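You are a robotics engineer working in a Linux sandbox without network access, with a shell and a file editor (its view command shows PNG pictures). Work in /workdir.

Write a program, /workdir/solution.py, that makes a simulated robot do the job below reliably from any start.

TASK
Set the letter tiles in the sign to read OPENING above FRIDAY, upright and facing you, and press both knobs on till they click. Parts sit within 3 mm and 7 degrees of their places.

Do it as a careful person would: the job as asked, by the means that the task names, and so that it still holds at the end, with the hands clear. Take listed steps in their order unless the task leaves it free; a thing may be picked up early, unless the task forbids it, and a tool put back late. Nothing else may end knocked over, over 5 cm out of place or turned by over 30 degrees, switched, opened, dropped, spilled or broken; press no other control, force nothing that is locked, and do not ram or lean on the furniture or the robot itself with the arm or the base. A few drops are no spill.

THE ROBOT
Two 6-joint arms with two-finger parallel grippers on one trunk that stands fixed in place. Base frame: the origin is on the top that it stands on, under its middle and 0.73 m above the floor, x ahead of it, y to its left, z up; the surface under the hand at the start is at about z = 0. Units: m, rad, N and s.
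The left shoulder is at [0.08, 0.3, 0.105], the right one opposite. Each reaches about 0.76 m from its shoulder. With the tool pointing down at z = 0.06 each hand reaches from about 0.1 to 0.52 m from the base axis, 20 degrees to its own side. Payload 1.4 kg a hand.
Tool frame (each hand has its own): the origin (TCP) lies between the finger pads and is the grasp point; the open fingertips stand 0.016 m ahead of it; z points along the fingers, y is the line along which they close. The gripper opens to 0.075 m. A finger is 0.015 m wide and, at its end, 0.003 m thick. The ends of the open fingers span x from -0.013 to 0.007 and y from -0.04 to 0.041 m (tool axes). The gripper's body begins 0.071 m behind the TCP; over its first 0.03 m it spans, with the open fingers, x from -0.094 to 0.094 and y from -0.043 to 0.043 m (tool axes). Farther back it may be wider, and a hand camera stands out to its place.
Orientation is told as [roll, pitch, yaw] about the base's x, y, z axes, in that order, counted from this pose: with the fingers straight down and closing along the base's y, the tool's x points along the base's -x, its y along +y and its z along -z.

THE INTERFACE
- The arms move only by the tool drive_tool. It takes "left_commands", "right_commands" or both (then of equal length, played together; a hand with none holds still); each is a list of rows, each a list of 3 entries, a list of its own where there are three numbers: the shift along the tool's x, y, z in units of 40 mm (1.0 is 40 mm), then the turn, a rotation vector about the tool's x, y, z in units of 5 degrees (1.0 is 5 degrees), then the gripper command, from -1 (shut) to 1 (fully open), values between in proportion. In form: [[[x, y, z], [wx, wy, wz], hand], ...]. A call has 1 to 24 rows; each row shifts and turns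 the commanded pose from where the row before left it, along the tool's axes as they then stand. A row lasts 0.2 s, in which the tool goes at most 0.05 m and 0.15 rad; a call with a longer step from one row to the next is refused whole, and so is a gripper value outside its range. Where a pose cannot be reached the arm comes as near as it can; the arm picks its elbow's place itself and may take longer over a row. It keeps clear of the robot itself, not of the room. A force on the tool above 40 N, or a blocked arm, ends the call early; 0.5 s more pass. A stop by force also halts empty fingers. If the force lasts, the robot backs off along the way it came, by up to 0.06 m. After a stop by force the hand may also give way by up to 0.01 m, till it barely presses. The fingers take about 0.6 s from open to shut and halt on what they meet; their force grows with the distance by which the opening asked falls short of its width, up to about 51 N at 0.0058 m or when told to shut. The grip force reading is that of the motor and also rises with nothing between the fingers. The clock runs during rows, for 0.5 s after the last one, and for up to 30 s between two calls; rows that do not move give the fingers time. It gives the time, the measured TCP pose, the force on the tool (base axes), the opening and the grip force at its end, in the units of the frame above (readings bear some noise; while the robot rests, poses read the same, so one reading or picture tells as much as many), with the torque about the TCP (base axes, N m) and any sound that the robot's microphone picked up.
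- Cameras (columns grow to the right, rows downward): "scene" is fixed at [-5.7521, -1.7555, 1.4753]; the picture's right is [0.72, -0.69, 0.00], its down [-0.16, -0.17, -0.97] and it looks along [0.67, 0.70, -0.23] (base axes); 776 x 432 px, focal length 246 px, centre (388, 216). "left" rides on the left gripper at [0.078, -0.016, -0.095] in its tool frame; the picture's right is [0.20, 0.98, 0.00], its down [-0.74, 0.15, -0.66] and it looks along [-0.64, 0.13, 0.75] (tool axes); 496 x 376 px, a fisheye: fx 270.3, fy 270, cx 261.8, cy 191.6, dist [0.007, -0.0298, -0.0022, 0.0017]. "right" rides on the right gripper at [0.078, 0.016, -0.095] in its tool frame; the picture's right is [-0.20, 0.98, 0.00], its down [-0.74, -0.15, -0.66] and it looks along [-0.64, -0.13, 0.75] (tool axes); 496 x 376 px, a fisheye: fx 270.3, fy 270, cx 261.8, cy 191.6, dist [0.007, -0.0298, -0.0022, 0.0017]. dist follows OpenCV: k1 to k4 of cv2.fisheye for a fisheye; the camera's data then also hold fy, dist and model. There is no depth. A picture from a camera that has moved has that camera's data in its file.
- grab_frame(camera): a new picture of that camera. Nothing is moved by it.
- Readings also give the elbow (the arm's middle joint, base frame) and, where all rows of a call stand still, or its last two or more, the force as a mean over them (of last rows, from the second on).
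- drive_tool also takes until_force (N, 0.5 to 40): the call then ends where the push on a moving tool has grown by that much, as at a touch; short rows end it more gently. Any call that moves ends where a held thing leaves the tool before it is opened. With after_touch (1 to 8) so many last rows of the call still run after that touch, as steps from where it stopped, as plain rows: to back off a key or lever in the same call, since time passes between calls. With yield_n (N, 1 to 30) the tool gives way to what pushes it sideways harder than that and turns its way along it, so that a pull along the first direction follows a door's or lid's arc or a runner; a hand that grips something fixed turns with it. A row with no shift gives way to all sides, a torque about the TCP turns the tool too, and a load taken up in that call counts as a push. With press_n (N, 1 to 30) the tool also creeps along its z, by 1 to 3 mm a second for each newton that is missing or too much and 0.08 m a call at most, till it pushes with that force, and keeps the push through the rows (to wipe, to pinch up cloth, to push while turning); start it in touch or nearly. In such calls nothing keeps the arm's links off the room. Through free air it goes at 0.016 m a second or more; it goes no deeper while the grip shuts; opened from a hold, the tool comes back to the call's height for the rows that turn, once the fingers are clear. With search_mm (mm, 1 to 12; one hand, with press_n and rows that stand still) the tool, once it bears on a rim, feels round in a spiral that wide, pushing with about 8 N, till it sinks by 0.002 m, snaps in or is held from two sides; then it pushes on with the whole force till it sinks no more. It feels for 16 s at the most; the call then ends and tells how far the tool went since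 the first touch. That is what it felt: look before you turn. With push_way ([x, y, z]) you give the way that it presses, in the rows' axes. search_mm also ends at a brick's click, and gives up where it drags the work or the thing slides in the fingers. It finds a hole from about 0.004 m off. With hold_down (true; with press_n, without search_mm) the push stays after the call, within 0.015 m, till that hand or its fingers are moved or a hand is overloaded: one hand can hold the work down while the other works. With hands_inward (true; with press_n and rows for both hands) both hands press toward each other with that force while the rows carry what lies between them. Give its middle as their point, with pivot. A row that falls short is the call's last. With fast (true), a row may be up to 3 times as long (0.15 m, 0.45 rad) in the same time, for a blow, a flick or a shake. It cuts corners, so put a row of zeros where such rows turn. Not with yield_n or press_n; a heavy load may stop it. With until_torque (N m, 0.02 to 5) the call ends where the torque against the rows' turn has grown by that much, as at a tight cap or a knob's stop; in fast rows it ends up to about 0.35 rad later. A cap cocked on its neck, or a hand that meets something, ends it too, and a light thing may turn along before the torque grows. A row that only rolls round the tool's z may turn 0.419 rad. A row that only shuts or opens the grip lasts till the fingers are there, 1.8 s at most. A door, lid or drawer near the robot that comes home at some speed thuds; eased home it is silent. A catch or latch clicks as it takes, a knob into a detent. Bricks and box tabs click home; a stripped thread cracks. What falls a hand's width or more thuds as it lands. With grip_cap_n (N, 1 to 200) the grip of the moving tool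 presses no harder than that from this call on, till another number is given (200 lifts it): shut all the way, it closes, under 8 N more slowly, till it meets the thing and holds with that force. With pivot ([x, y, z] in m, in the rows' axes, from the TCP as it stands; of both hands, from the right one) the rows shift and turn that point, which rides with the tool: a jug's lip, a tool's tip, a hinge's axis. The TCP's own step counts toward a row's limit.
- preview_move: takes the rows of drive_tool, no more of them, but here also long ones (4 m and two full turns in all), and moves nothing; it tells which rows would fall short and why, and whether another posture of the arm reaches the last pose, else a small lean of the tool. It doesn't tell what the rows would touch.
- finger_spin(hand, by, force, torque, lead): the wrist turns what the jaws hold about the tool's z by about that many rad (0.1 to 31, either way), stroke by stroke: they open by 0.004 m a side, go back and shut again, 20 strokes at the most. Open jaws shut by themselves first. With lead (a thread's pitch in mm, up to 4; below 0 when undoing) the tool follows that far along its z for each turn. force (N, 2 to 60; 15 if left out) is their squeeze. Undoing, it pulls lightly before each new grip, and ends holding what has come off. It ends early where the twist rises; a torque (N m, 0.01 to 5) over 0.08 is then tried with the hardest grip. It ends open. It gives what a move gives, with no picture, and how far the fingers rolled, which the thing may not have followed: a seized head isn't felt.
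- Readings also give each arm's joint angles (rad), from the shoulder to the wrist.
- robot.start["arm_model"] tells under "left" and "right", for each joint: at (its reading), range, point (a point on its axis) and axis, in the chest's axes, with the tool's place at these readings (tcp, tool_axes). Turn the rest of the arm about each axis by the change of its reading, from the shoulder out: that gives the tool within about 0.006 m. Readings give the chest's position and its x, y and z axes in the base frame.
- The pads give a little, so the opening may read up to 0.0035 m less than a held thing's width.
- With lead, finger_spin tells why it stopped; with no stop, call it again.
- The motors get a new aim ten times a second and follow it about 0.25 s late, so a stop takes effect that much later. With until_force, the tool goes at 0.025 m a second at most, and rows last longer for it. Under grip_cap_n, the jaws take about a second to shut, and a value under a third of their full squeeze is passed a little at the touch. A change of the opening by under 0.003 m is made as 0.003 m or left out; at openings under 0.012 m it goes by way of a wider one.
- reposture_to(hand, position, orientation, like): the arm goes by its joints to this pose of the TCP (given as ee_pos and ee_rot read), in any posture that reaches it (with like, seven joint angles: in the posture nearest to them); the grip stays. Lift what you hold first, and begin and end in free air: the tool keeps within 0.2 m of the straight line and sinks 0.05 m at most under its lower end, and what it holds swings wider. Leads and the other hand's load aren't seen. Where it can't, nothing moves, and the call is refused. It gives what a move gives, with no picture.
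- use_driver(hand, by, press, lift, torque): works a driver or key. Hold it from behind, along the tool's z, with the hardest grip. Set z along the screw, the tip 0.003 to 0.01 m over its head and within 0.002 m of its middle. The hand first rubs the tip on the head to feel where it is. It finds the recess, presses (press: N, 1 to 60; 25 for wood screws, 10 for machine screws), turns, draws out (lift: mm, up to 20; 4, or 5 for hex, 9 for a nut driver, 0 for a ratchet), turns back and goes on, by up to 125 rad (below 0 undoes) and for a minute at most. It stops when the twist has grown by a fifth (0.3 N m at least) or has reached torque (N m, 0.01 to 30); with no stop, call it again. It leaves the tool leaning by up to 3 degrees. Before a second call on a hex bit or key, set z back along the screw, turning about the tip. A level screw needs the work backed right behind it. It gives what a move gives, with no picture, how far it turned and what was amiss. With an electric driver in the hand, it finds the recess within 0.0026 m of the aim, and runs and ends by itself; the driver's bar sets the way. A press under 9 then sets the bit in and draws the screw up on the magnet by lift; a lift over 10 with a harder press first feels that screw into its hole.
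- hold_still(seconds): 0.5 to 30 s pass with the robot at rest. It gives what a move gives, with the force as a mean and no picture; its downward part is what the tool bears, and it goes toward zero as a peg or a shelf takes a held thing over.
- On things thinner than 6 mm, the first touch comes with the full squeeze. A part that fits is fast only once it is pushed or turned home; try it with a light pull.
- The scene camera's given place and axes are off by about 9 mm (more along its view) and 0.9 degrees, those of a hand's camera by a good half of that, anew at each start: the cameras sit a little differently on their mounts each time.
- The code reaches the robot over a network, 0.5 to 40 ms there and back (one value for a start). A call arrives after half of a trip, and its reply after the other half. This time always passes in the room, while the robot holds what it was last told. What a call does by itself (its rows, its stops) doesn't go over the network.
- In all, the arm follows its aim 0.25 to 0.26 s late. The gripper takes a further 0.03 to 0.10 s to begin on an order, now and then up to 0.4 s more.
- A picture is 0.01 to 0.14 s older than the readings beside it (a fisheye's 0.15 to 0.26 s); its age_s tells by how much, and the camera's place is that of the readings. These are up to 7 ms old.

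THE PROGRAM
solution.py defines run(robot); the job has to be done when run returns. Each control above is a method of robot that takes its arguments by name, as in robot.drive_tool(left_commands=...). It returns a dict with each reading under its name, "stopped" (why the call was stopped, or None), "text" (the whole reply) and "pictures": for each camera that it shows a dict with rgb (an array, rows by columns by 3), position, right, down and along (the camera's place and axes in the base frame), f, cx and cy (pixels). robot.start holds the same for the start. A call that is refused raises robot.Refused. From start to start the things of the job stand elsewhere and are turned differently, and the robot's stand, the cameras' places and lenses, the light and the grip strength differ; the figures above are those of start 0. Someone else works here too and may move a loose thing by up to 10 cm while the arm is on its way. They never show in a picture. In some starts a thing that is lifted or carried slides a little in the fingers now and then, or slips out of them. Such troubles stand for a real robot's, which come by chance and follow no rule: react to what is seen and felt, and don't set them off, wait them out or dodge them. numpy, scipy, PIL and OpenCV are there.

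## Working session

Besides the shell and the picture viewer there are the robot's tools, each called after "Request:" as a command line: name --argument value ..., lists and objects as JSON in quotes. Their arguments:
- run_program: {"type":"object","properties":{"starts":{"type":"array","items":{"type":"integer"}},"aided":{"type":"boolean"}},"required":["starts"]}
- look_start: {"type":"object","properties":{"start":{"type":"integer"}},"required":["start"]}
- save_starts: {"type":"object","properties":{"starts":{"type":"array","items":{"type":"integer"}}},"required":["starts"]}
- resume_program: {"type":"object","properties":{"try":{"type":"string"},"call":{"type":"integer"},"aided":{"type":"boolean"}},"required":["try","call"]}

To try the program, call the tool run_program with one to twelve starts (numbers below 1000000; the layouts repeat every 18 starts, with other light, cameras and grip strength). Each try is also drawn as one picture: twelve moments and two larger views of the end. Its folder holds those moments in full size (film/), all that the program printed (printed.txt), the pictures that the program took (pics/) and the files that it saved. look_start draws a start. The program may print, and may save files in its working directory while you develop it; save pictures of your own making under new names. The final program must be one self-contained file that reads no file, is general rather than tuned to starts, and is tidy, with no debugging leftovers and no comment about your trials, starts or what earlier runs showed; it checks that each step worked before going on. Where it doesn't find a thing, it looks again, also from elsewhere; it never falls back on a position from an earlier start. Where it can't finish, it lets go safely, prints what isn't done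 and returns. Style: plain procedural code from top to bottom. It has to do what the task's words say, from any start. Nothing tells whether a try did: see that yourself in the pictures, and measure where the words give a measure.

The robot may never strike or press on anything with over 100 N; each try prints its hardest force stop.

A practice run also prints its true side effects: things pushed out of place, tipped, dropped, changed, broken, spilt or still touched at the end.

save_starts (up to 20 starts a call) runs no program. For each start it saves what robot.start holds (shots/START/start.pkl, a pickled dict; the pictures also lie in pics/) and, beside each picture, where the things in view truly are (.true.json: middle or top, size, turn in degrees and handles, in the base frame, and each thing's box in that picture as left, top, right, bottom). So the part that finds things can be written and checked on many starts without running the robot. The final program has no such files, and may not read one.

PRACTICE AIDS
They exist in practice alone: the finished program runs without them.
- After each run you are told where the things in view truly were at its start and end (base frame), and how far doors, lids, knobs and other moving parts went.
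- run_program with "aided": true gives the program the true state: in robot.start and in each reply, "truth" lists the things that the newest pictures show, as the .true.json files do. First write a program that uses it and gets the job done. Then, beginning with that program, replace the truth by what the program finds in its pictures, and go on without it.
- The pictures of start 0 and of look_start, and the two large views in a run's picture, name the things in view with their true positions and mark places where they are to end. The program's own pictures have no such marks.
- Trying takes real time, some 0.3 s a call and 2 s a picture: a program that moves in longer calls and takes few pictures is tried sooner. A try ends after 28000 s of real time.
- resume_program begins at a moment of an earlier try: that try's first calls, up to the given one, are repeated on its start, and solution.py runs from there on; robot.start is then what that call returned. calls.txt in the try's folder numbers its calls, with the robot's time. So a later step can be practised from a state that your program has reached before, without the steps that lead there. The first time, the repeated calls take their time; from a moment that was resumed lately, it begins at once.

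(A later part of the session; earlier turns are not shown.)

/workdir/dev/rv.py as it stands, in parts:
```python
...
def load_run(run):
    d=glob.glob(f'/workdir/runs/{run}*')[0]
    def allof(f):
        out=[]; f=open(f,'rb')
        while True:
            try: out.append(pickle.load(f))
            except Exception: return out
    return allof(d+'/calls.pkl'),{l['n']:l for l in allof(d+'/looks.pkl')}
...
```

View /tmp/v.png

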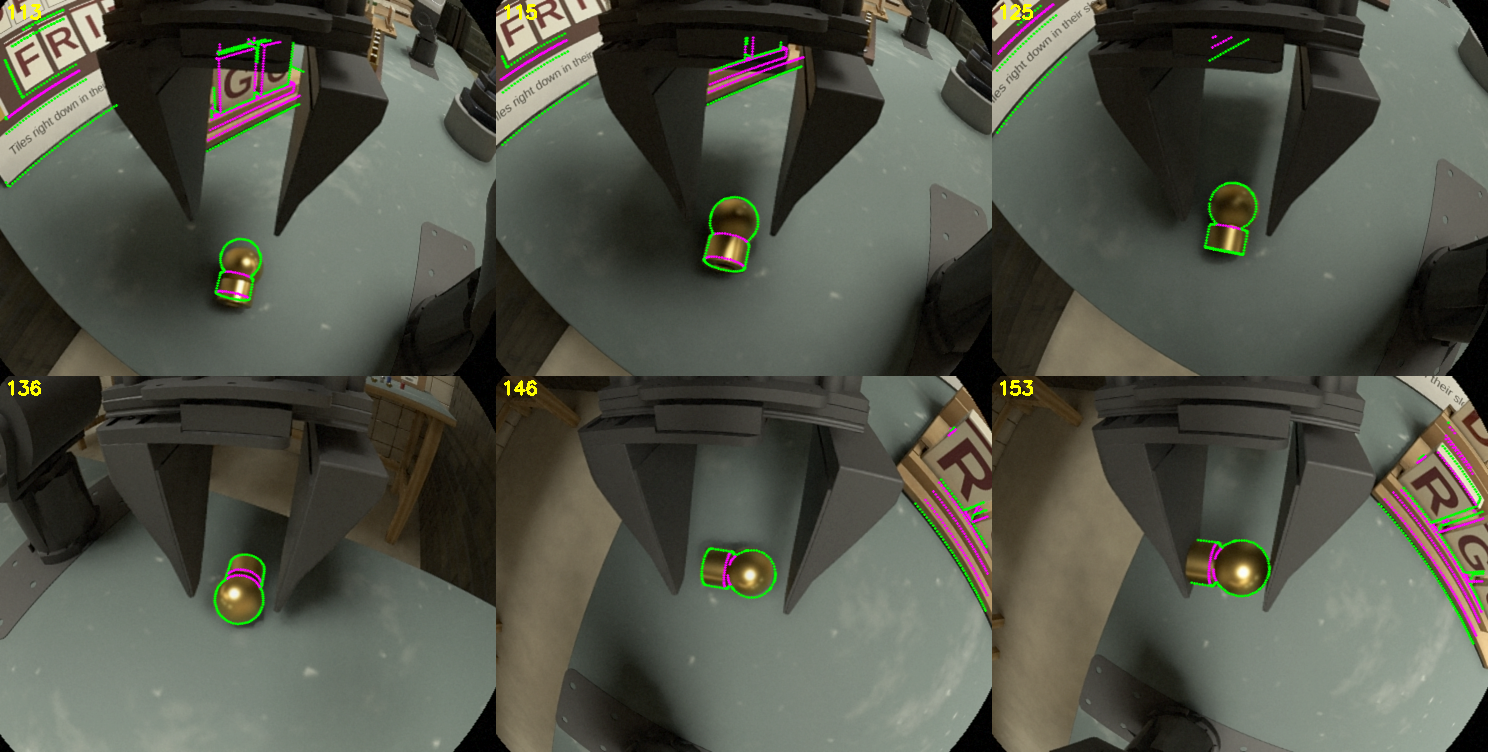

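```bash
cd /workdir; for s in 108 109 110 112 114 117 121 124; do echo == $s; grep -E "PRINT|REPLY|gripped|held|pick knob|pressed|blocked" runs/017_start$s/log.txt | cut -c1-150 | awk '/pick knob/{last=$0; next} {if(last!=""){print last; last=""} print}' | head -60; done
```

```text
== 108
  41 PRINT the first knob: to a better place with the right hand
  45 PRINT the first knob lies otherwise than thought; trying anew
  46 PRINT tile O: from left 2.3 to sign 1.1 with the right hand
  64 PRINT tile P: from right 1.2 to sign 1.2 with the right hand
  85 PRINT the first knob: to a better place with the right hand
  92 pick knob [0.22 -0.16 0.15 0.71 -0.27 -1.00]
  93 gripped 24.40
  95 held [-1.7 -3.7 -0.0] [-3.2 0.1 5.3] 0.87 108 0.29 0.31 [0.3 -2.1 0.8] [-1.0 -0.2 0.5]
 104 PRINT the first knob: to the left post with the right hand
 112 pick knob [0.1 0.2 0.1 2.9 -0.5 -3.0]
 114 gripped 24.40
 116 held [0.24 -0.23 0.53] [-3.9 -0.2 7.2] 0.92 105 0.31 0.32 [0.03 0.11 0.00] [-0.12 0.01 0.01]
 141 REPLY None [('heard', 'snap')]
 141 pressed [-2.0 -2.0 4.8] [-2.6 -2.6 20.3]
 143 PRINT the second knob: to a better place with the right hand
 147 PRINT the second knob lies otherwise than thought; trying anew
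 148 PRINT the second knob: to a better place with the right hand
 154 pick knob [-0.1 0.0 -0.2 1.5 1.1 0.1]
 155 gripped 36.20
 157 held [0.28 -0.82 0.29] [-2.5 6.0 7.8] 0.84 98 0.30 0.30 [-0.5 0.1 3.6] [1.0 -2.5 -0.0]
 166 PRINT the second knob: to the right post with the right hand
 173 pick knob [0.4 0.1 0.3 1.2 -0.5 -2.8]
 175 gripped 24.40
 177 held [-0.73 -0.63 -0.04] [-3.5 -0.1 7.3] 0.97 105 0.32 0.32 [-0.07 -0.83 0.04] [-0.10 0.01 0.00]
 193 REPLY None [('heard', 'snap')]
 193 pressed [-0.8 -0.6 3.8] [-1.6 1.0 24.2]
 195 PRINT Not done [1.00 1.00]
== 109
  42 PRINT tile I: from left 1.4 to sign 2.3 with the left hand
  60 PRINT tile P: from right 1.2 to sign 1.2 with the right hand
  81 PRINT the first knob: to the right post with the right hand
  85 REPLY None [('right hand out of reach, approached as far as the arm can', "row 1 (row 1: the arm would meet the robot's body; short by 0.005 m an
  85 PRINT the right arm was stopped: right hand out of reach, approached as far as the arm can: row 1 (row 1: the arm would meet the robot's body; sh
  87 PRINT the first knob: to a better place with the right hand
  95 pick knob [-0.63 0.38 0.32 0.85 -0.55 -0.78]
  96 gripped 24.50
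  98 held [-1.5 -1.0 -0.9] [-0.9 -0.1 5.8] 0.96 97 0.34 0.35 [0.3 -1.8 0.7] [-1.0 -0.2 0.9]
 106 PRINT the first knob: to a better place with the right hand
 112 pick knob [0.48 -0.07 -0.25 0.40 -0.15 -0.28]
 113 gripped 24.50
 115 held [1.9 -0.3 0.4] [-1.1 0.0 5.3] 0.99 99 0.28 0.29 [0.09 -0.45 0.37] [-0.37 -0.09 0.40]
 124 PRINT the first knob: to the right post with the right hand
 132 pick knob [-0.5 1.4 1.2 2.7 0.1 -4.0]
 134 gripped 24.50
 136 held [0.00 0.00 0.00] [-4.7 -0.3 8.6] 0.31 101 0.06 0.30 [0.94 0.91 -0.35] [-0.8 -0.2 -5.3]
 153 REPLY None [('heard', 'snap')]
 153 pressed [0.97 -0.29 0.26] [-1.3 -0.7 23.1]
 155 PRINT the second knob: to a better place with the left hand
 161 pick knob [0.08 0.11 -0.27 -0.13 -0.37 -0.76]
 162 gripped 24.50
 164 held [-3.0 -1.8 0.5] [-0.2 0.2 7.4] 0.99 96 0.23 0.23 [0.6 -1.4 -0.3] [-0.38 0.07 0.45]
 171 REPLY stopped in row 1 (left hand): the force on the tool passed its limit at 40 N (the readings are from after the stop); the commanded pose is 
 173 PRINT the second knob: to the left post with the left hand
 182 pick knob [-1.1 1.3 -0.2 3.2 2.1 -4.1]
 184 gripped 24.50
 186 held [0.00 0.00 0.00] [-4.4 0.1 9.2] 0.15 88 0.04 0.23 [-0.4 5.3 0.2] [-1.1 0.2 -5.2]
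 209 REPLY None [('heard', 'snap')]
 209 pressed [0.48 -0.27 0.69] [-0.8 0.1 23.9]
 211 PRINT Not done [1.00 1.00]
== 110
  44 PRINT tile P: from right 1.2 to sign 2.6 with the right hand
  63 PRINT tile P: from sign 2.6 to sign 1.2 with the right hand
  84 PRINT the first knob: to a better place with the left hand
  91 pick knob [0.4 -0.1 -0.2 -0.8 1.4 -1.5]
  92 gripped 24.20
  94 held [1.0 -1.0 0.1] [-0.9 -0.1 8.5] 1.00 107 0.31 0.31 [0.3 -1.5 0.2] [-1.1 -0.1 0.9]
 100 REPLY stopped in row 1 (left hand): the force on the tool passed its limit at 40 N (the readings are from after the stop); the commanded pose is 
 102 PRINT the first knob: to a better place with the left hand
 110 pick knob [0.50 -0.61 -0.71 -0.10 -0.46 -0.74]
 111 gripped 24.60
 113 held [-2.2 0.4 -0.4] [-1.9 0.2 6.8] 0.91 126 0.28 0.27 [-0.5 2.9 0.2] [-0.08 -0.03 -0.09]
 121 PRINT the first knob: to a better place with the left hand
 127 pick knob [-0.00 -0.09 0.24 -0.72 0.39 -0.53]
 128 gripped 24.60
 130 held [-1.6 0.8 -0.3] [-0.9 0.2 6.4] 0.96 126 0.26 0.26 [-0.2 2.2 0.1] [-0.02 -0.01 -0.04]
 139 PRINT the first knob: to a better place with the left hand
 144 pick knob [-0.3 0.4 0.2 0.6 0.9 -1.6]
 145 gripped 24.60
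 147 held [0.90 0.44 -0.90] [-1.5 0.2 6.3] 0.97 120 0.25 0.26 [-0.2 1.3 0.1] [-0.16 -0.02 -0.17]
 155 PRINT the first knob: to a better place with the left hand
 161 pick knob [-0.1 0.1 0.0 1.8 0.3 -0.5]
 162 gripped 24.60
 164 held [1.8 0.9 -1.5] [-2.4 0.2 6.5] 0.98 125 0.24 0.26 [0.1 3.6 -0.1] [-0.69 -0.10 -0.61]
 172 PRINT the first knob: to a better place with the left hand
 178 pick knob [0.0 -0.4 0.1 -0.2 -1.4 -0.2]
 179 gripped 24.60
 181 held [2.2 1.4 -1.7] [0.4 0.3 6.2] 0.99 127 0.25 0.26 [-0.6 2.8 0.3] [-0.26 -0.05 -0.29]
 189 PRINT the first knob: to a better place with the left hand
 195 pick knob [0.2 -0.1 0.0 -0.6 -0.2 -1.4]
 196 gripped 24.60
 198 held [2.0 0.7 -1.0] [-0.2 0.2 5.9] 0.98 128 0.23 0.24 [-0.4 2.2 0.4] [-0.42 -0.06 -0.38]
 206 PRINT the first knob: to a better place with the left hand
 212 pick knob [0.1 -0.0 0.1 -0.5 -0.8 -1.6]
 213 gripped 24.60
 215 held [2.3 0.8 -1.1] [-0.1 0.3 6.2] 0.99 123 0.25 0.25 [-0.5 2.1 0.2] [-0.71 -0.12 -0.68]
 223 PRINT the first knob: to a better place with the left hand
 229 pick knob [-0.01 0.11 -0.21 0.50 0.56 -0.73]
 230 gripped 24.60
 232 held [0.7 0.5 -1.0] [-0.1 0.3 6.3] 0.98 124 0.26 0.25 [-0.6 2.9 0.4] [-0.75 -0.13 -0.76]
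 240 PRINT the first knob: to a better place with the left hand
 247 pick knob [0.0 -0.1 0.3 -0.1 -0.2 -1.9]
 249 gripped 24.60
 251 held [2.1 1.6 -1.5] [-0.9 0.3 6.6] 0.99 122 0.26 0.27 [-0.2 2.1 0.3] [-0.65 -0.11 -0.59]
 259 PRINT the first knob: to a better place with the left hand
 265 pick knob [-0.0 0.3 0.3 1.7 -0.8 -0.8]
 266 gripped 24.60
 268 held [1.5 0.6 -1.3] [-1.8 0.3 6.4] 0.94 123 0.24 0.25 [1.1 5.5 0.0] [-1.9 -0.3 -1.7]
 276 PRINT the first knob: to a better place with the left hand
 282 pick knob [0.06 0.15 0.04 0.24 -0.10 -0.62]
 283 gripped 24.60
 285 held [1.7 0.7 -1.4] [-0.8 0.3 6.2] 0.96 124 0.28 0.27 [-0.2 2.3 0.2] [-0.11 -0.04 -0.16]
 292 PRINT the first knob: to a better place with the left hand
 299 pick knob [0.3 -0.1 0.7 0.8 -1.5 -1.1]
 300 gripped 24.60
 302 held [2.2 1.6 -1.4] [-0.5 0.3 6.3] 0.98 125 0.24 0.25 [-0.4 2.8 0.3] [-0.66 -0.12 -0.60]
 310 PRINT the first knob: to a better place with the left hand
 317 pick knob [0.9 -0.0 -0.0 -1.4 -0.0 -2.0]
 319 gripped 24.60
 321 held [-1.5 1.2 -1.0] [0.3 0.2 6.7] 0.99 128 0.23 0.25 [-0.5 2.1 0.4] [-0.85 -0.02 -0.54]
 329 PRINT the first knob: to a better place with the left hand
== 112
  42 PRINT the second knob: to a better place with the right hand
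  51 pick knob [-0.9 1.1 -0.2 1.7 1.6 -4.0]
  53 gripped 37.00
  55 held [-1.6 0.4 -0.3] [-2.6 5.8 9.3] 0.94 80 0.21 0.22 [0.1 0.7 -1.6] [0.56 -0.05 -0.13]
  63 PRINT tile P: from right 1.2 to sign 1.2 with the right hand
  77   blocked 17.19 0.00
  87 PRINT tile F: from right 2.2 to sign 2.6 with the right hand
 107 PRINT the first knob: to the left post with the left hand
 116 pick knob [-0.3 1.4 0.3 3.5 0.1 -6.1]
 118 gripped 24.40
 120 held [1.4 0.3 1.9] [-5.3 0.3 10.2] 0.90 98 0.25 0.26 [-0.69 0.78 -0.10] [-0.87 0.09 0.17]
 143 REPLY None [('heard', 'snap')]
 143 pressed [0.6 -0.3 -2.2] [-2.0 1.5 22.8]
 145 PRINT the second knob: to a better place with the right hand
 152 pick knob [0.59 -0.21 -0.15 -0.17 -0.42 -0.22]
 153 gripped 24.40
 155 held [0.29 -0.23 -0.77] [-1.1 -0.2 4.6] 0.98 84 0.21 0.22 [0.18 -0.98 0.58] [-0.51 -0.16 0.40]
 164 PRINT the second knob: to the right post with the right hand
 172 pick knob [0.0 0.9 0.2 1.6 -0.0 -3.1]
 174 gripped 24.40
 176 held [-0.47 0.80 0.08] [-2.7 -0.2 7.2] 0.98 105 0.30 0.31 [0.1 2.2 0.1] [-0.05 -0.01 0.03]
 192 REPLY None [('heard', 'snap')]
 192 pressed [2.0 -0.5 3.9] [-1.3 0.1 23.7]
 194 PRINT Not done [1.00 1.00]
== 114
  42 PRINT tile G: from left 2.2 to sign 2.1 with the left hand
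  61 PRINT tile G: from sign 2.1 to sign 1.7 with the left hand
  81 PRINT the first knob: to a better place with the left hand
  87 pick knob [0.1 0.2 0.4 -1.1 -0.7 -0.7]
  88 gripped 24.50
  90 held [0.5 1.2 -0.3] [-1.0 0.1 6.7] 0.94 99 0.29 0.29 [-0.4 3.9 0.4] [-0.51 -0.08 -0.44]
  99 PRINT the first knob: to the left post with the left hand
 106 pick knob [-0.1 1.5 0.2 1.8 1.0 -3.4]
 108 gripped 24.50
 110 held [-0.47 -0.88 -0.46] [-3.5 0.3 7.9] 0.97 91 0.35 0.35 [0.2 -1.3 -0.0] [-0.28 -0.03 0.07]
 127 REPLY None [('heard', 'snap')]
 127 pressed [2.0 -0.2 2.1] [-1.6 0.4 24.2]
 129 PRINT the second knob: to a better place with the left hand
 135 pick knob [0.14 0.15 -0.20 0.65 -0.19 -0.89]
 136 gripped 24.30
 138 held [0.4 0.4 -1.1] [-2.2 0.3 6.2] 0.97 99 0.24 0.25 [-0.1 3.6 0.4] [-0.34 -0.16 -0.47]
 147 PRINT the second knob: to the right post with the left hand
 154 pick knob [0.2 0.1 -0.3 3.7 -1.4 -2.6]
 156 gripped 24.30
 158 held [0.49 0.23 0.16] [-4.5 0.3 7.8] 0.96 85 0.32 0.34 [-0.1 4.9 -0.2] [-1.2 -0.1 -0.0]
 176 REPLY None [('heard', 'snap')]
 176 pressed [1.2 -0.7 1.8] [-3.1 4.4 21.4]
 178 PRINT Not done [1.00 1.00]
== 117
  75 PRINT the second knob is not found; trying anew
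  76 PRINT the first knob: to a better place with the right hand
  83 pick knob [-0.8 0.4 0.4 0.9 1.6 1.2]
  84 gripped 24.50
  86 held [0.96 0.07 0.67] [-3.2 0.1 4.2] 0.98 98 0.34 0.34 [0.01 -0.08 0.10] [-0.09 -0.02 0.12]
  94 PRINT tile N: from left 1.2 to sign 1.4 with the right hand
 115 PRINT tile G: from left 2.2 to sign 2.4 with the right hand
 142 PRINT the first knob: to the left post with the left hand
 151 pick knob [-0.4 1.3 1.2 1.9 -1.2 -3.5]
 153 gripped 24.50
 155 held [0.68 0.44 0.81] [-3.4 0.1 7.0] 0.91 120 0.28 0.29 [-0.6 2.5 -0.2] [-0.23 0.04 0.05]
 174 REPLY None [('heard', 'snap')]
 174 pressed [0.6 -1.5 3.5] [-4.6 4.1 20.4]
 176 PRINT the second knob: to a better place with the right hand
 184 pick knob [-0.2 -0.5 0.5 0.9 -1.4 -4.1]
 186 gripped 37.10
 188 held [-0.51 -0.98 -0.23] [-3.1 -7.3 7.7] 0.88 136 0.31 0.31 [-0.3 1.6 -1.9] [-1.4 -0.3 -0.2]
 197 PRINT the second knob: to the right post with the right hand
 204 pick knob [0.0 1.2 0.7 2.1 -1.0 -3.4]
 206 gripped 24.50
 208 held [0.00 0.00 0.00] [-3.9 -0.1 7.6] 0.29 103 0.09 0.33 [1.4 1.2 0.3] [-0.2 -0.2 -4.3]
 225 REPLY None [('heard', 'snap')]
 225 pressed [0.3 -0.3 1.7] [-2.0 0.4 24.7]
 227 PRINT Not done [1.00 1.00]
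== 121
  44 PRINT the first knob: to a better place with the right hand
  51 pick knob [-0.3 1.8 0.6 3.1 -2.7 -8.2]
  52 gripped 38.90
  53 PRINT the first knob is not gripped; trying anew
  54 PRINT the second knob: to a better place with the right hand
  60 pick knob [-0.16 0.18 -0.30 0.05 0.64 -0.53]
  61 gripped 37.00
  63 held [-0.01 0.20 0.08] [-0.5 -6.3 6.8] 0.78 55 0.16 0.17 [-0.09 -0.11 0.19] [0.09 0.51 -0.01]
  71 PRINT the first knob: to a better place with the right hand
  77 pick knob [0.6 -0.0 -0.2 1.8 -0.1 0.8]
  78 gripped 24.20
  80 held [1.7 -1.2 0.7] [-2.7 0.2 8.0] 0.99 89 0.42 0.42 [0.15 -0.10 0.03] [-0.01 -0.02 0.00]
  89 PRINT tile N: from left 1.2 to sign 1.4 with the right hand
 107 PRINT tile G: from left 2.2 to sign 2.4 with the right hand
 125 PRINT the first knob: to the left post with the left hand
 130 REPLY None [('left hand out of reach, approached as far as the arm can', "row 2 (row 2: the arm would meet the robot's body; short by 0.007 m and
 130 PRINT the left arm was stopped: left hand out of reach, approached as far as the arm can: row 2 (row 2: the arm would meet the robot's body; shor
 132 PRINT the second knob: to the right post with the right hand
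 140 pick knob [0.0 -0.0 0.2 2.7 -0.7 -2.2]
 142 gripped 24.50
 144 held [-0.15 0.18 0.28] [-4.5 -0.2 7.0] 0.87 89 0.34 0.34 [-0.02 0.59 0.05] [-0.02 0.01 0.00]
 162 REPLY None [('heard', 'snap')]
 162 pressed [0.1 -0.6 3.2] [0.1 0.7 23.9]
 164 PRINT the first knob: to a better place with the left hand
 171 pick knob [0.6 0.2 0.2 0.1 -1.4 -1.3]
 172 gripped 24.50
 174 held [-0.26 0.48 -0.29] [-1.2 0.2 7.0] 0.98 122 0.27 0.27 [-0.5 3.6 0.1] [-0.43 -0.07 -0.42]
 183 PRINT the first knob: to the left post with the left hand
 190 pick knob [-0.1 0.2 0.0 3.7 1.9 -2.1]
 192 gripped 24.50
 194 held [0.2 0.1 1.0] [-5.2 0.1 7.1] 0.85 107 0.31 0.31 [-0.15 0.66 0.04] [-0.06 0.00 0.00]
 212 REPLY None [('heard', 'snap')]
 212 pressed [-0.9 -1.5 1.5] [-2.8 3.0 20.9]
 214 PRINT Not done [1.00 1.00]
== 124
  44 PRINT the second knob: to a better place with the right hand
  52 pick knob [-0.1 1.2 0.7 1.0 -0.4 -3.4]
  54 gripped 35.50
  56 held [-1.2 0.4 0.5] [-3.2 6.0 12.7] 0.48 58 0.16 0.16 [0.41 0.20 0.89] [-0.13 0.07 -0.02]
  64 PRINT tile P: from right 1.2 to sign 1.2 with the right hand
  81 PRINT tile R: from left 2.1 to sign 1.1 with the left hand
 101 PRINT the second knob: to the left post with the left hand
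 107 REPLY None [('left hand out of reach, approached as far as the arm can', "row 1 (row 1: the arm would meet the robot's body; short by 0.006 m and
 107 PRINT the left arm was stopped: left hand out of reach, approached as far as the arm can: row 1 (row 1: the arm would meet the robot's body; shor
 109 PRINT the first knob: to the left post with the left hand
 117 pick knob [-0.0 0.5 -0.2 1.9 -0.3 -1.1]
 118 gripped 24.40
 120 held [2.1 0.1 -0.3] [-3.9 0.1 6.7] 0.87 107 0.32 0.34 [0.0 5.0 -0.4] [-0.31 -0.07 -0.08]
 140 REPLY None [('heard', 'snap')]
 140 pressed [1.5 0.5 2.5] [-0.9 0.0 23.3]
 142 PRINT the second knob: to a better place with the right hand
 150 pick knob [-0.5 0.2 -0.1 -0.9 1.5 -0.1]
 151 gripped 24.40
 153 held [0.10 0.73 0.25] [-2.7 -0.0 5.7] 0.97 117 0.28 0.28 [0.11 0.61 0.02] [0.10 -0.01 0.07]
 162 PRINT the second knob: to the right post with the right hand
 168 pick knob [0.3 0.1 -0.2 2.0 -0.4 -1.5]
 169 gripped 24.40
 171 held [0.82 -0.55 -0.27] [-3.2 -0.1 7.2] 0.94 108 0.32 0.32 [-0.05 -0.32 0.20] [0.33 0.00 -0.08]
 200 REPLY None [('heard', 'snap')]
 200 pressed [1.1 0.2 2.7] [-1.8 0.2 24.3]
 202 PRINT Not done [1.00 1.00]
```

```bash
cd /workdir/dev; python3 - <<'EOF'
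from rv import *
for run,a,b in (('017_start109',166,173),('017_start110',95,102)):
    calls,looks=load_run(run)
    for n in range(a,b):
        c=calls[n]
        if c[0]!='grab_frame': print(n,c[0],len(c[1].get('left_commands',[])),c[2]['left_ee_pos'],c[2]['left_ee_rot'],c[2]['left_wrist_force'],c[2]['left_opening'],np.round(np.delete(c[2]['left_joint angles'],2)/DEG))
        if c[2].get('stopped'): print(c[2]['text'][:900]); print(np.round([r[0]+r[1]+[r[2]] for r in c[1]['left_commands']],2))
EOF
sed -n '/^ 164 held/,/^ 173 /p' ../runs/017_start109/log.txt | cut -c1-200;  sed -n '/^  94 held/,/^ 102 /p' ../runs/017_start110/log.txt | cut -c1-200; grep -h "hardest\|force stop" ../runs/017_start109/*.txt | head
```

```text
166 drive_tool 5 [0.1758, 0.5043, 0.0681] [0.042, 0.005, 0.051] [0.3, 0.0, 0.6] 0.0245 [-51.  -2. 120.  61.  92. -48.]
168 drive_tool 5 [0.1737, 0.5004, 0.0278] [0.044, 0.005, 0.047] [0.4, -0.6, 0.3] 0.0245 [-51.  -0. 128.  51.  92. -48.]
169 drive_tool 6 [0.1737, 0.5007, 0.0197] [0.038, 0.005, 0.045] [0.4, -0.2, 5.9] 0.0245 [-51.   1. 129.  49.  92. -48.]
170 drive_tool 6 [0.175, 0.4994, 0.0194] [0.042, 0.009, 0.044] [-1.1, 1.5, 13.5] 0.0245 [-50.   1. 129.  49.  92. -48.]
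171 drive_tool 3 [0.1751, 0.5013, 0.0192] [0.054, 0.009, 0.043] [-0.9, -0.1, -0.6] 0.0335 [-50.   1. 129.  48.  92. -48.]
clock: 289.6
left_ee_pos: [0.1751, 0.5013, 0.0192]
left_ee_rot: [0.054, 0.009, 0.043]
left_wrist_force: [-0.9, -0.1, -0.6]
left_mean force: [0.12, 1.94, 13.45]
left_wrist_torque: [0.0, -0.01, -0.06]
left_opening: 0.0335
left_gripper_force: 0.1
left_joint angles: [-0.88, 0.012, 0.0, 2.251, 0.845, 1.613, -0.836]
left_elbow: [0.0751, 0.3181, 0.3689]
right_ee_pos: [0.2863, -0.3615, 0.2244]
right_ee_rot: [0.0, -0.304, -0.271]
right_wrist_force: [0.4, 0.4, 0.5]
right_mean force: [1.08, 0.23, 0.35]
right_wrist_torque: [0.01, 0.02, -0.04]
right_opening: 0.0071
right_gripper_force: 0.0
right_joint angles: [-0.265, -0.176, 0.0, 1.571, 1.442, 1.571, 0.005]
right_elbow: [0.0351, -0.2928, 0.3648]
left joints allow a turn about the tool's z of: [1.222, -3.142]
chest position: [0.0001, -0.0, 0.1049]
chest axes: [[1.0, 0.0, 0.0], [0.0, 1.0, 0.0], [0.0, 0.0, 1.0]]
stops so far: 1, the hardest at 40 N
sto
[[ 0.    0.    0.    0.    0.    0.   -0.03]
 [ 0.    0.    0.    0.    0.    0.   -0.03]
 [ 0.    0.    0.    0.    0.    0.   -0.03]]
172 drive_tool 6 [0.1766, 0.4995, 0.08] [0.053, 0.01, 0.044] [-1.2, 0.9, -1.7] 0.0364 [-50.  -4. 119.  63.  92. -47.]
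95 drive_tool 23 [0.1442, 0.1083, 0.0728] [-0.209, -0.054, -0.003] [2.1, -0.2, -0.7] 0.0238 [ 53. -19. 133.  55.  85.  53.]
97 drive_tool 5 [0.1426, 0.1081, 0.0296] [-0.213, -0.049, 0.003] [1.5, 0.4, 0.3] 0.0238 [ 53. -16. 141.  43.  85.  53.]
98 drive_tool 6 [0.1435, 0.1097, 0.0227] [-0.206, -0.06, -0.01] [-0.3, 1.0, 5.4] 0.0238 [ 53. -15. 142.  42.  85.  52.]
99 drive_tool 6 [0.1435, 0.109, 0.0216] [-0.207, -0.056, -0.003] [-0.3, 3.4, 14.3] 0.0238 [ 53. -15. 142.  41.  85.  53.]
100 drive_tool 3 [0.1437, 0.1061, 0.0234] [-0.222, -0.053, -0.002] [-0.8, 0.4, -0.7] 0.0308 [ 53. -15. 142.  41.  85.  53.]
clock: 159.4
left_ee_pos: [0.1437, 0.1061, 0.0234]
left_ee_rot: [-0.222, -0.053, -0.002]
left_wrist_force: [-0.8, 0.4, -0.7]
left_mean force: [0.11, 3.0, 15.25]
left_wrist_torque: [0.01, 0.03, 0.01]
left_opening: 0.0308
left_gripper_force: 0.0
left_joint angles: [0.922, -0.267, 0.0, 2.485, 0.716, 1.477, 0.925]
left_elbow: [0.0302, 0.3389, 0.3599]
right_ee_pos: [0.2875, -0.3629, 0.2264]
right_ee_rot: [-0.005, -0.313, -0.271]
right_wrist_force: [-0.3, -0.4, 0.3]
right_mean force: [1.2, -0.12, 1.7]
right_wrist_torque: [-0.01, 0.01, -0.01]
right_opening: 0.023
right_gripper_force: 0.0
right_joint angles: [-0.265, -0.176, 0.0, 1.564, 1.442, 1.578, 0.005]
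right_elbow: [0.035, -0.293, 0.365]
left joints allow a turn about the tool's z of: [3.316, -1.047]
chest position: [0.0001, 0.0001, 0.105]
chest axes: [[1.0, 0.0, 0.0], [0.0, 1.0, 0.0], [0.0, 0.0, 1.0]]
stops so far: 1, the hardest at 40 N
s
[[ 0.    0.    0.    0.    0.    0.   -0.05]
 [ 0.    0.    0.    0.    0.    0.   -0.05]
 [ 0.    0.    0.    0.    0.    0.   -0.05]]
101 drive_tool 6 [0.1447, 0.1085, 0.0817] [-0.211, -0.045, 0.002] [-0.7, -0.2, -1.9] 0.0355 [ 52. -19. 131.  57.  85.  53.]
 164 held [-3.0 -1.8 0.5] [-0.2 0.2 7.4] 0.99 96 0.23 0.23 [0.6 -1.4 -0.3] [-0.38 0.07 0.45]
 166    move [-0.08 -0.21 0.54 0.04 0.04 0.15] [-0.46 0.56 0.52 -0.19 0.96 -0.48] [-43.5 7.5 30.5 -21.3 1.6 -50.6]
 168    move [-0.11 -0.13 -0.02 0.19 -0.15 -0.13] [-0.49 0.57 0.19 -0.09 0.85 -0.70] [-0.0 1.2 2.1 -3.3 0.0 -0.0]
 169    move [0.22 0.01 0.72 -0.95 -0.36 0.14] [-0.3 0.7 0.9 -1.1 -0.7 -0.6] [-0.1 1.0 1.6 -2.5 -0.2 -0.2]
 169 laid 0.08 [0.4 -0.2 5.9]
 170    move [-0.0 0.6 1.2 -2.0 -0.7 -0.2] [0.5 1.2 2.2 -2.9 -1.4 0.5] [0.2 0.6 1.4 -2.2 -0.4 0.1]
 170 laid -0.61 [-1.1 1.5 13.5]
 171 REPLY stopped in row 1 (left hand): the force on the tool passed its limit at 40 N (the readings are from after the stop); the commanded pose is now the measured one []
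 172    move [-0.29 0.01 0.24 -0.15 -0.08 -0.24] [0.3 -0.8 -1.2 0.8 -0.1 0.5] [0.0 -0.8 -2.9 3.8 -0.0 0.0]
 173 loose the second knob 10 0.90 0.28 1.00 89 0.18 [168.9 502.3 12.2] [-0.99 -0.00 0.15]
  94 held [1.0 -1.0 0.1] [-0.9 -0.1 8.5] 1.00 107 0.31 0.31 [0.3 -1.5 0.2] [-1.1 -0.1 0.9]
  95    move [0.08 -0.19 0.26 0.17 0.01 0.33] [0.4 -0.9 0.7 -0.9 -1.1 0.8] [43.4 -9.2 43.2 -27.2 -4.6 19.7]
  97    move [0.01 -0.11 -0.29 0.62 0.20 -0.22] [0.39 0.32 0.31 -0.38 -0.94 0.55] [0.0 1.3 2.4 -3.7 0.0 0.0]
  98    move [0.02 0.53 0.39 -0.74 0.03 0.30] [0.4 0.9 0.9 -1.6 0.3 -0.5] [0.0 1.1 1.6 -2.5 0.2 -0.2]
  98 laid 0.08 [-0.3 1.0 5.4]
  99    move [0.0 0.9 1.1 -2.0 0.2 0.3] [0.4 1.9 2.0 -3.6 0.5 0.8] [0.0 1.2 1.2 -2.2 0.0 0.3]
  99 laid -0.99 [-0.3 3.4 14.3]
 100 REPLY stopped in row 1 (left hand): the force on the tool passed its limit at 40 N (the readings are from after the stop); the commanded pose is now the measured one []
 101    move [0.32 -0.67 0.14 -0.09 -0.08 0.02] [-0.3 -1.1 -1.1 0.8 -0.1 -0.7] [-0.0 -0.7 -3.2 4.0 -0.0 -0.0]
 102 loose the first knob 10 0.92 0.33 1.00 88 0.24 [146.3 124.8 13.4] [-0.99 0.01 0.15]
```

```bash
cd /workdir/dev; python3 - <<'EOF'
from rv import *
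for run,a,b,h in (('017_start114',174,179,'left'),('017_start121',210,215,'left'),('017_start112',190,195,'right')):
    calls,looks=load_run(run)
    for n in range(a,b):
        c=calls[n]
        if c[0]!='grab_frame': print(n,c[0],len(c[1].get(h+'_commands',[])),c[2][h+'_ee_pos'],c[2][h+'_ee_rot'],c[2][h+'_wrist_force'],c[2][h+'_opening'],np.round(np.delete(c[2][h+'_joint angles'],2)/DEG))
        if c[1].get('press_n'): print(c[2]['text'][-500:])
EOF
```

```text
174 drive_tool 5 [0.333, 0.0073, 0.1654] [-0.012, -0.274, -0.806] [2.4, -1.7, 1.0] 0.009 [47. 25. 63. 76. 89.  1.]
175 drive_tool 6 [0.3313, 0.0085, 0.1593] [-0.014, -0.288, -0.793] [3.1, -2.6, 3.3] 0.009 [47. 24. 67. 72. 89.  1.]
176 drive_tool 12 [0.3312, 0.0081, 0.1547] [-0.016, -0.34, -0.792] [-3.1, 4.4, 21.4] 0.009 [47. 20. 74. 67. 90.  1.]
, -0.33, -0.26]
right_wrist_force: [0.5, 0.7, 0.0]
right_mean force: [0.24, -0.01, 0.02]
right_wrist_torque: [0.0, -0.01, -0.02]
right_opening: 0.075
right_gripper_force: 0.0
right_joint angles: [-0.267, -0.182, 0.0, 1.553, 1.44, 1.566, -0.005]
right_elbow: [0.0329, -0.2932, 0.3651]
left joints allow a turn about the tool's z of: [2.094, -2.094]
chest position: [0.0001, -0.0, 0.1052]
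chest axes: [[1.0, 0.0, 0.0002], [0.0, 1.0, 0.0], [-0.0002, 0.0, 1.0]]
head pan, tilt: [0.164, 0.843]
heard: snap
177 drive_tool 7 [0.3336, 0.0055, 0.1576] [-0.016, -0.26, -0.793] [-4.3, 3.8, 1.4] 0.009 [47. 26. 64. 75. 89.  1.]
178 reposture_to 0 [0.3334, 0.0063, 0.1584] [-0.016, -0.26, -0.793] [0.0, -0.3, 0.9] 0.009 [47. 26. 64. 75. 89.  1.]
210 drive_tool 6 [0.334, -0.0049, 0.1608] [-0.023, -0.224, -0.811] [0.5, -0.3, 1.7] 0.0089 [47. 32. 55. 81. 89.  1.]
211 drive_tool 8 [0.3339, -0.0045, 0.1592] [-0.021, -0.27, -0.808] [3.3, -3.2, 5.4] 0.0089 [47. 28. 61. 75. 89.  1.]
212 drive_tool 12 [0.3338, -0.0056, 0.1545] [-0.021, -0.328, -0.808] [-2.8, 3.0, 20.9] 0.0089 [48. 24. 68. 69. 89.  1.]
101, -0.169]
right_wrist_force: [-0.6, -0.4, -0.5]
right_mean force: [-0.11, 0.08, -0.27]
right_wrist_torque: [-0.01, -0.01, 0.0]
right_opening: 0.0089
right_gripper_force: 0.1
right_joint angles: [-0.307, 0.183, 0.0, 1.464, 1.389, 1.585, -0.136]
right_elbow: [0.125, -0.321, 0.365]
left joints allow a turn about the tool's z of: [2.094, -2.094]
chest position: [0.0001, 0.0001, 0.105]
chest axes: [[1.0, 0.0, 0.0002], [0.0, 1.0, 0.0], [-0.0002, 0.0, 1.0]]
head pan, tilt: [-0.44, 0.925]
heard: snap
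213 drive_tool 8 [0.3353, -0.0059, 0.157] [-0.016, -0.241, -0.81] [-4.5, 4.7, 1.6] 0.0091 [48. 30. 58. 78. 89.  1.]
214 reposture_to 0 [0.3349, -0.0053, 0.1576] [-0.014, -0.241, -0.811] [-2.0, 0.7, 0.9] 0.0089 [48. 30. 58. 78. 89.  1.]
190 drive_tool 6 [0.34, -0.2927, 0.1636] [0.0, -0.132, 0.035] [0.9, 0.3, 1.2] 0.0089 [ 1.  5. 90. 78. 90. -0.]
191 drive_tool 5 [0.3386, -0.2918, 0.1582] [0.002, -0.124, 0.013] [1.5, -0.2, 6.1] 0.0092 [ 1.  5. 91. 77. 90.  1.]
192 drive_tool 12 [0.3372, -0.2923, 0.154] [0.0, -0.171, 0.007] [-1.3, 0.1, 23.7] 0.0089 [ 1.  2. 95. 73. 90.  1.]
1, 0.007]
right_wrist_force: [-1.3, 0.1, 23.7]
right_mean force: [0.16, -0.2, 19.4]
right_wrist_torque: [-0.07, 0.09, 0.05]
right_opening: 0.0089
right_gripper_force: 0.3
right_joint angles: [0.026, 0.035, 0.0, 1.66, 1.276, 1.574, 0.019]
right_elbow: [0.089, -0.299, 0.3689]
right joints allow a turn about the tool's z of: [2.094, -2.094]
chest position: [0.0, -0.0001, 0.1051]
chest axes: [[1.0, 0.0, 0.0003], [0.0, 1.0, -0.0002], [-0.0003, 0.0002, 1.0]]
head pan, tilt: [-0.044, 1.058]
heard: snap
193 drive_tool 5 [0.3432, -0.2923, 0.1614] [0.0, -0.11, 0.005] [-3.0, 0.9, -1.4] 0.0089 [ 1.  7. 88. 79. 90.  1.]
194 reposture_to 0 [0.343, -0.2922, 0.1617] [0.0, -0.11, 0.007] [-0.2, 0.0, 0.7] 0.0089 [ 1.  7. 88. 79. 90.  1.]
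```

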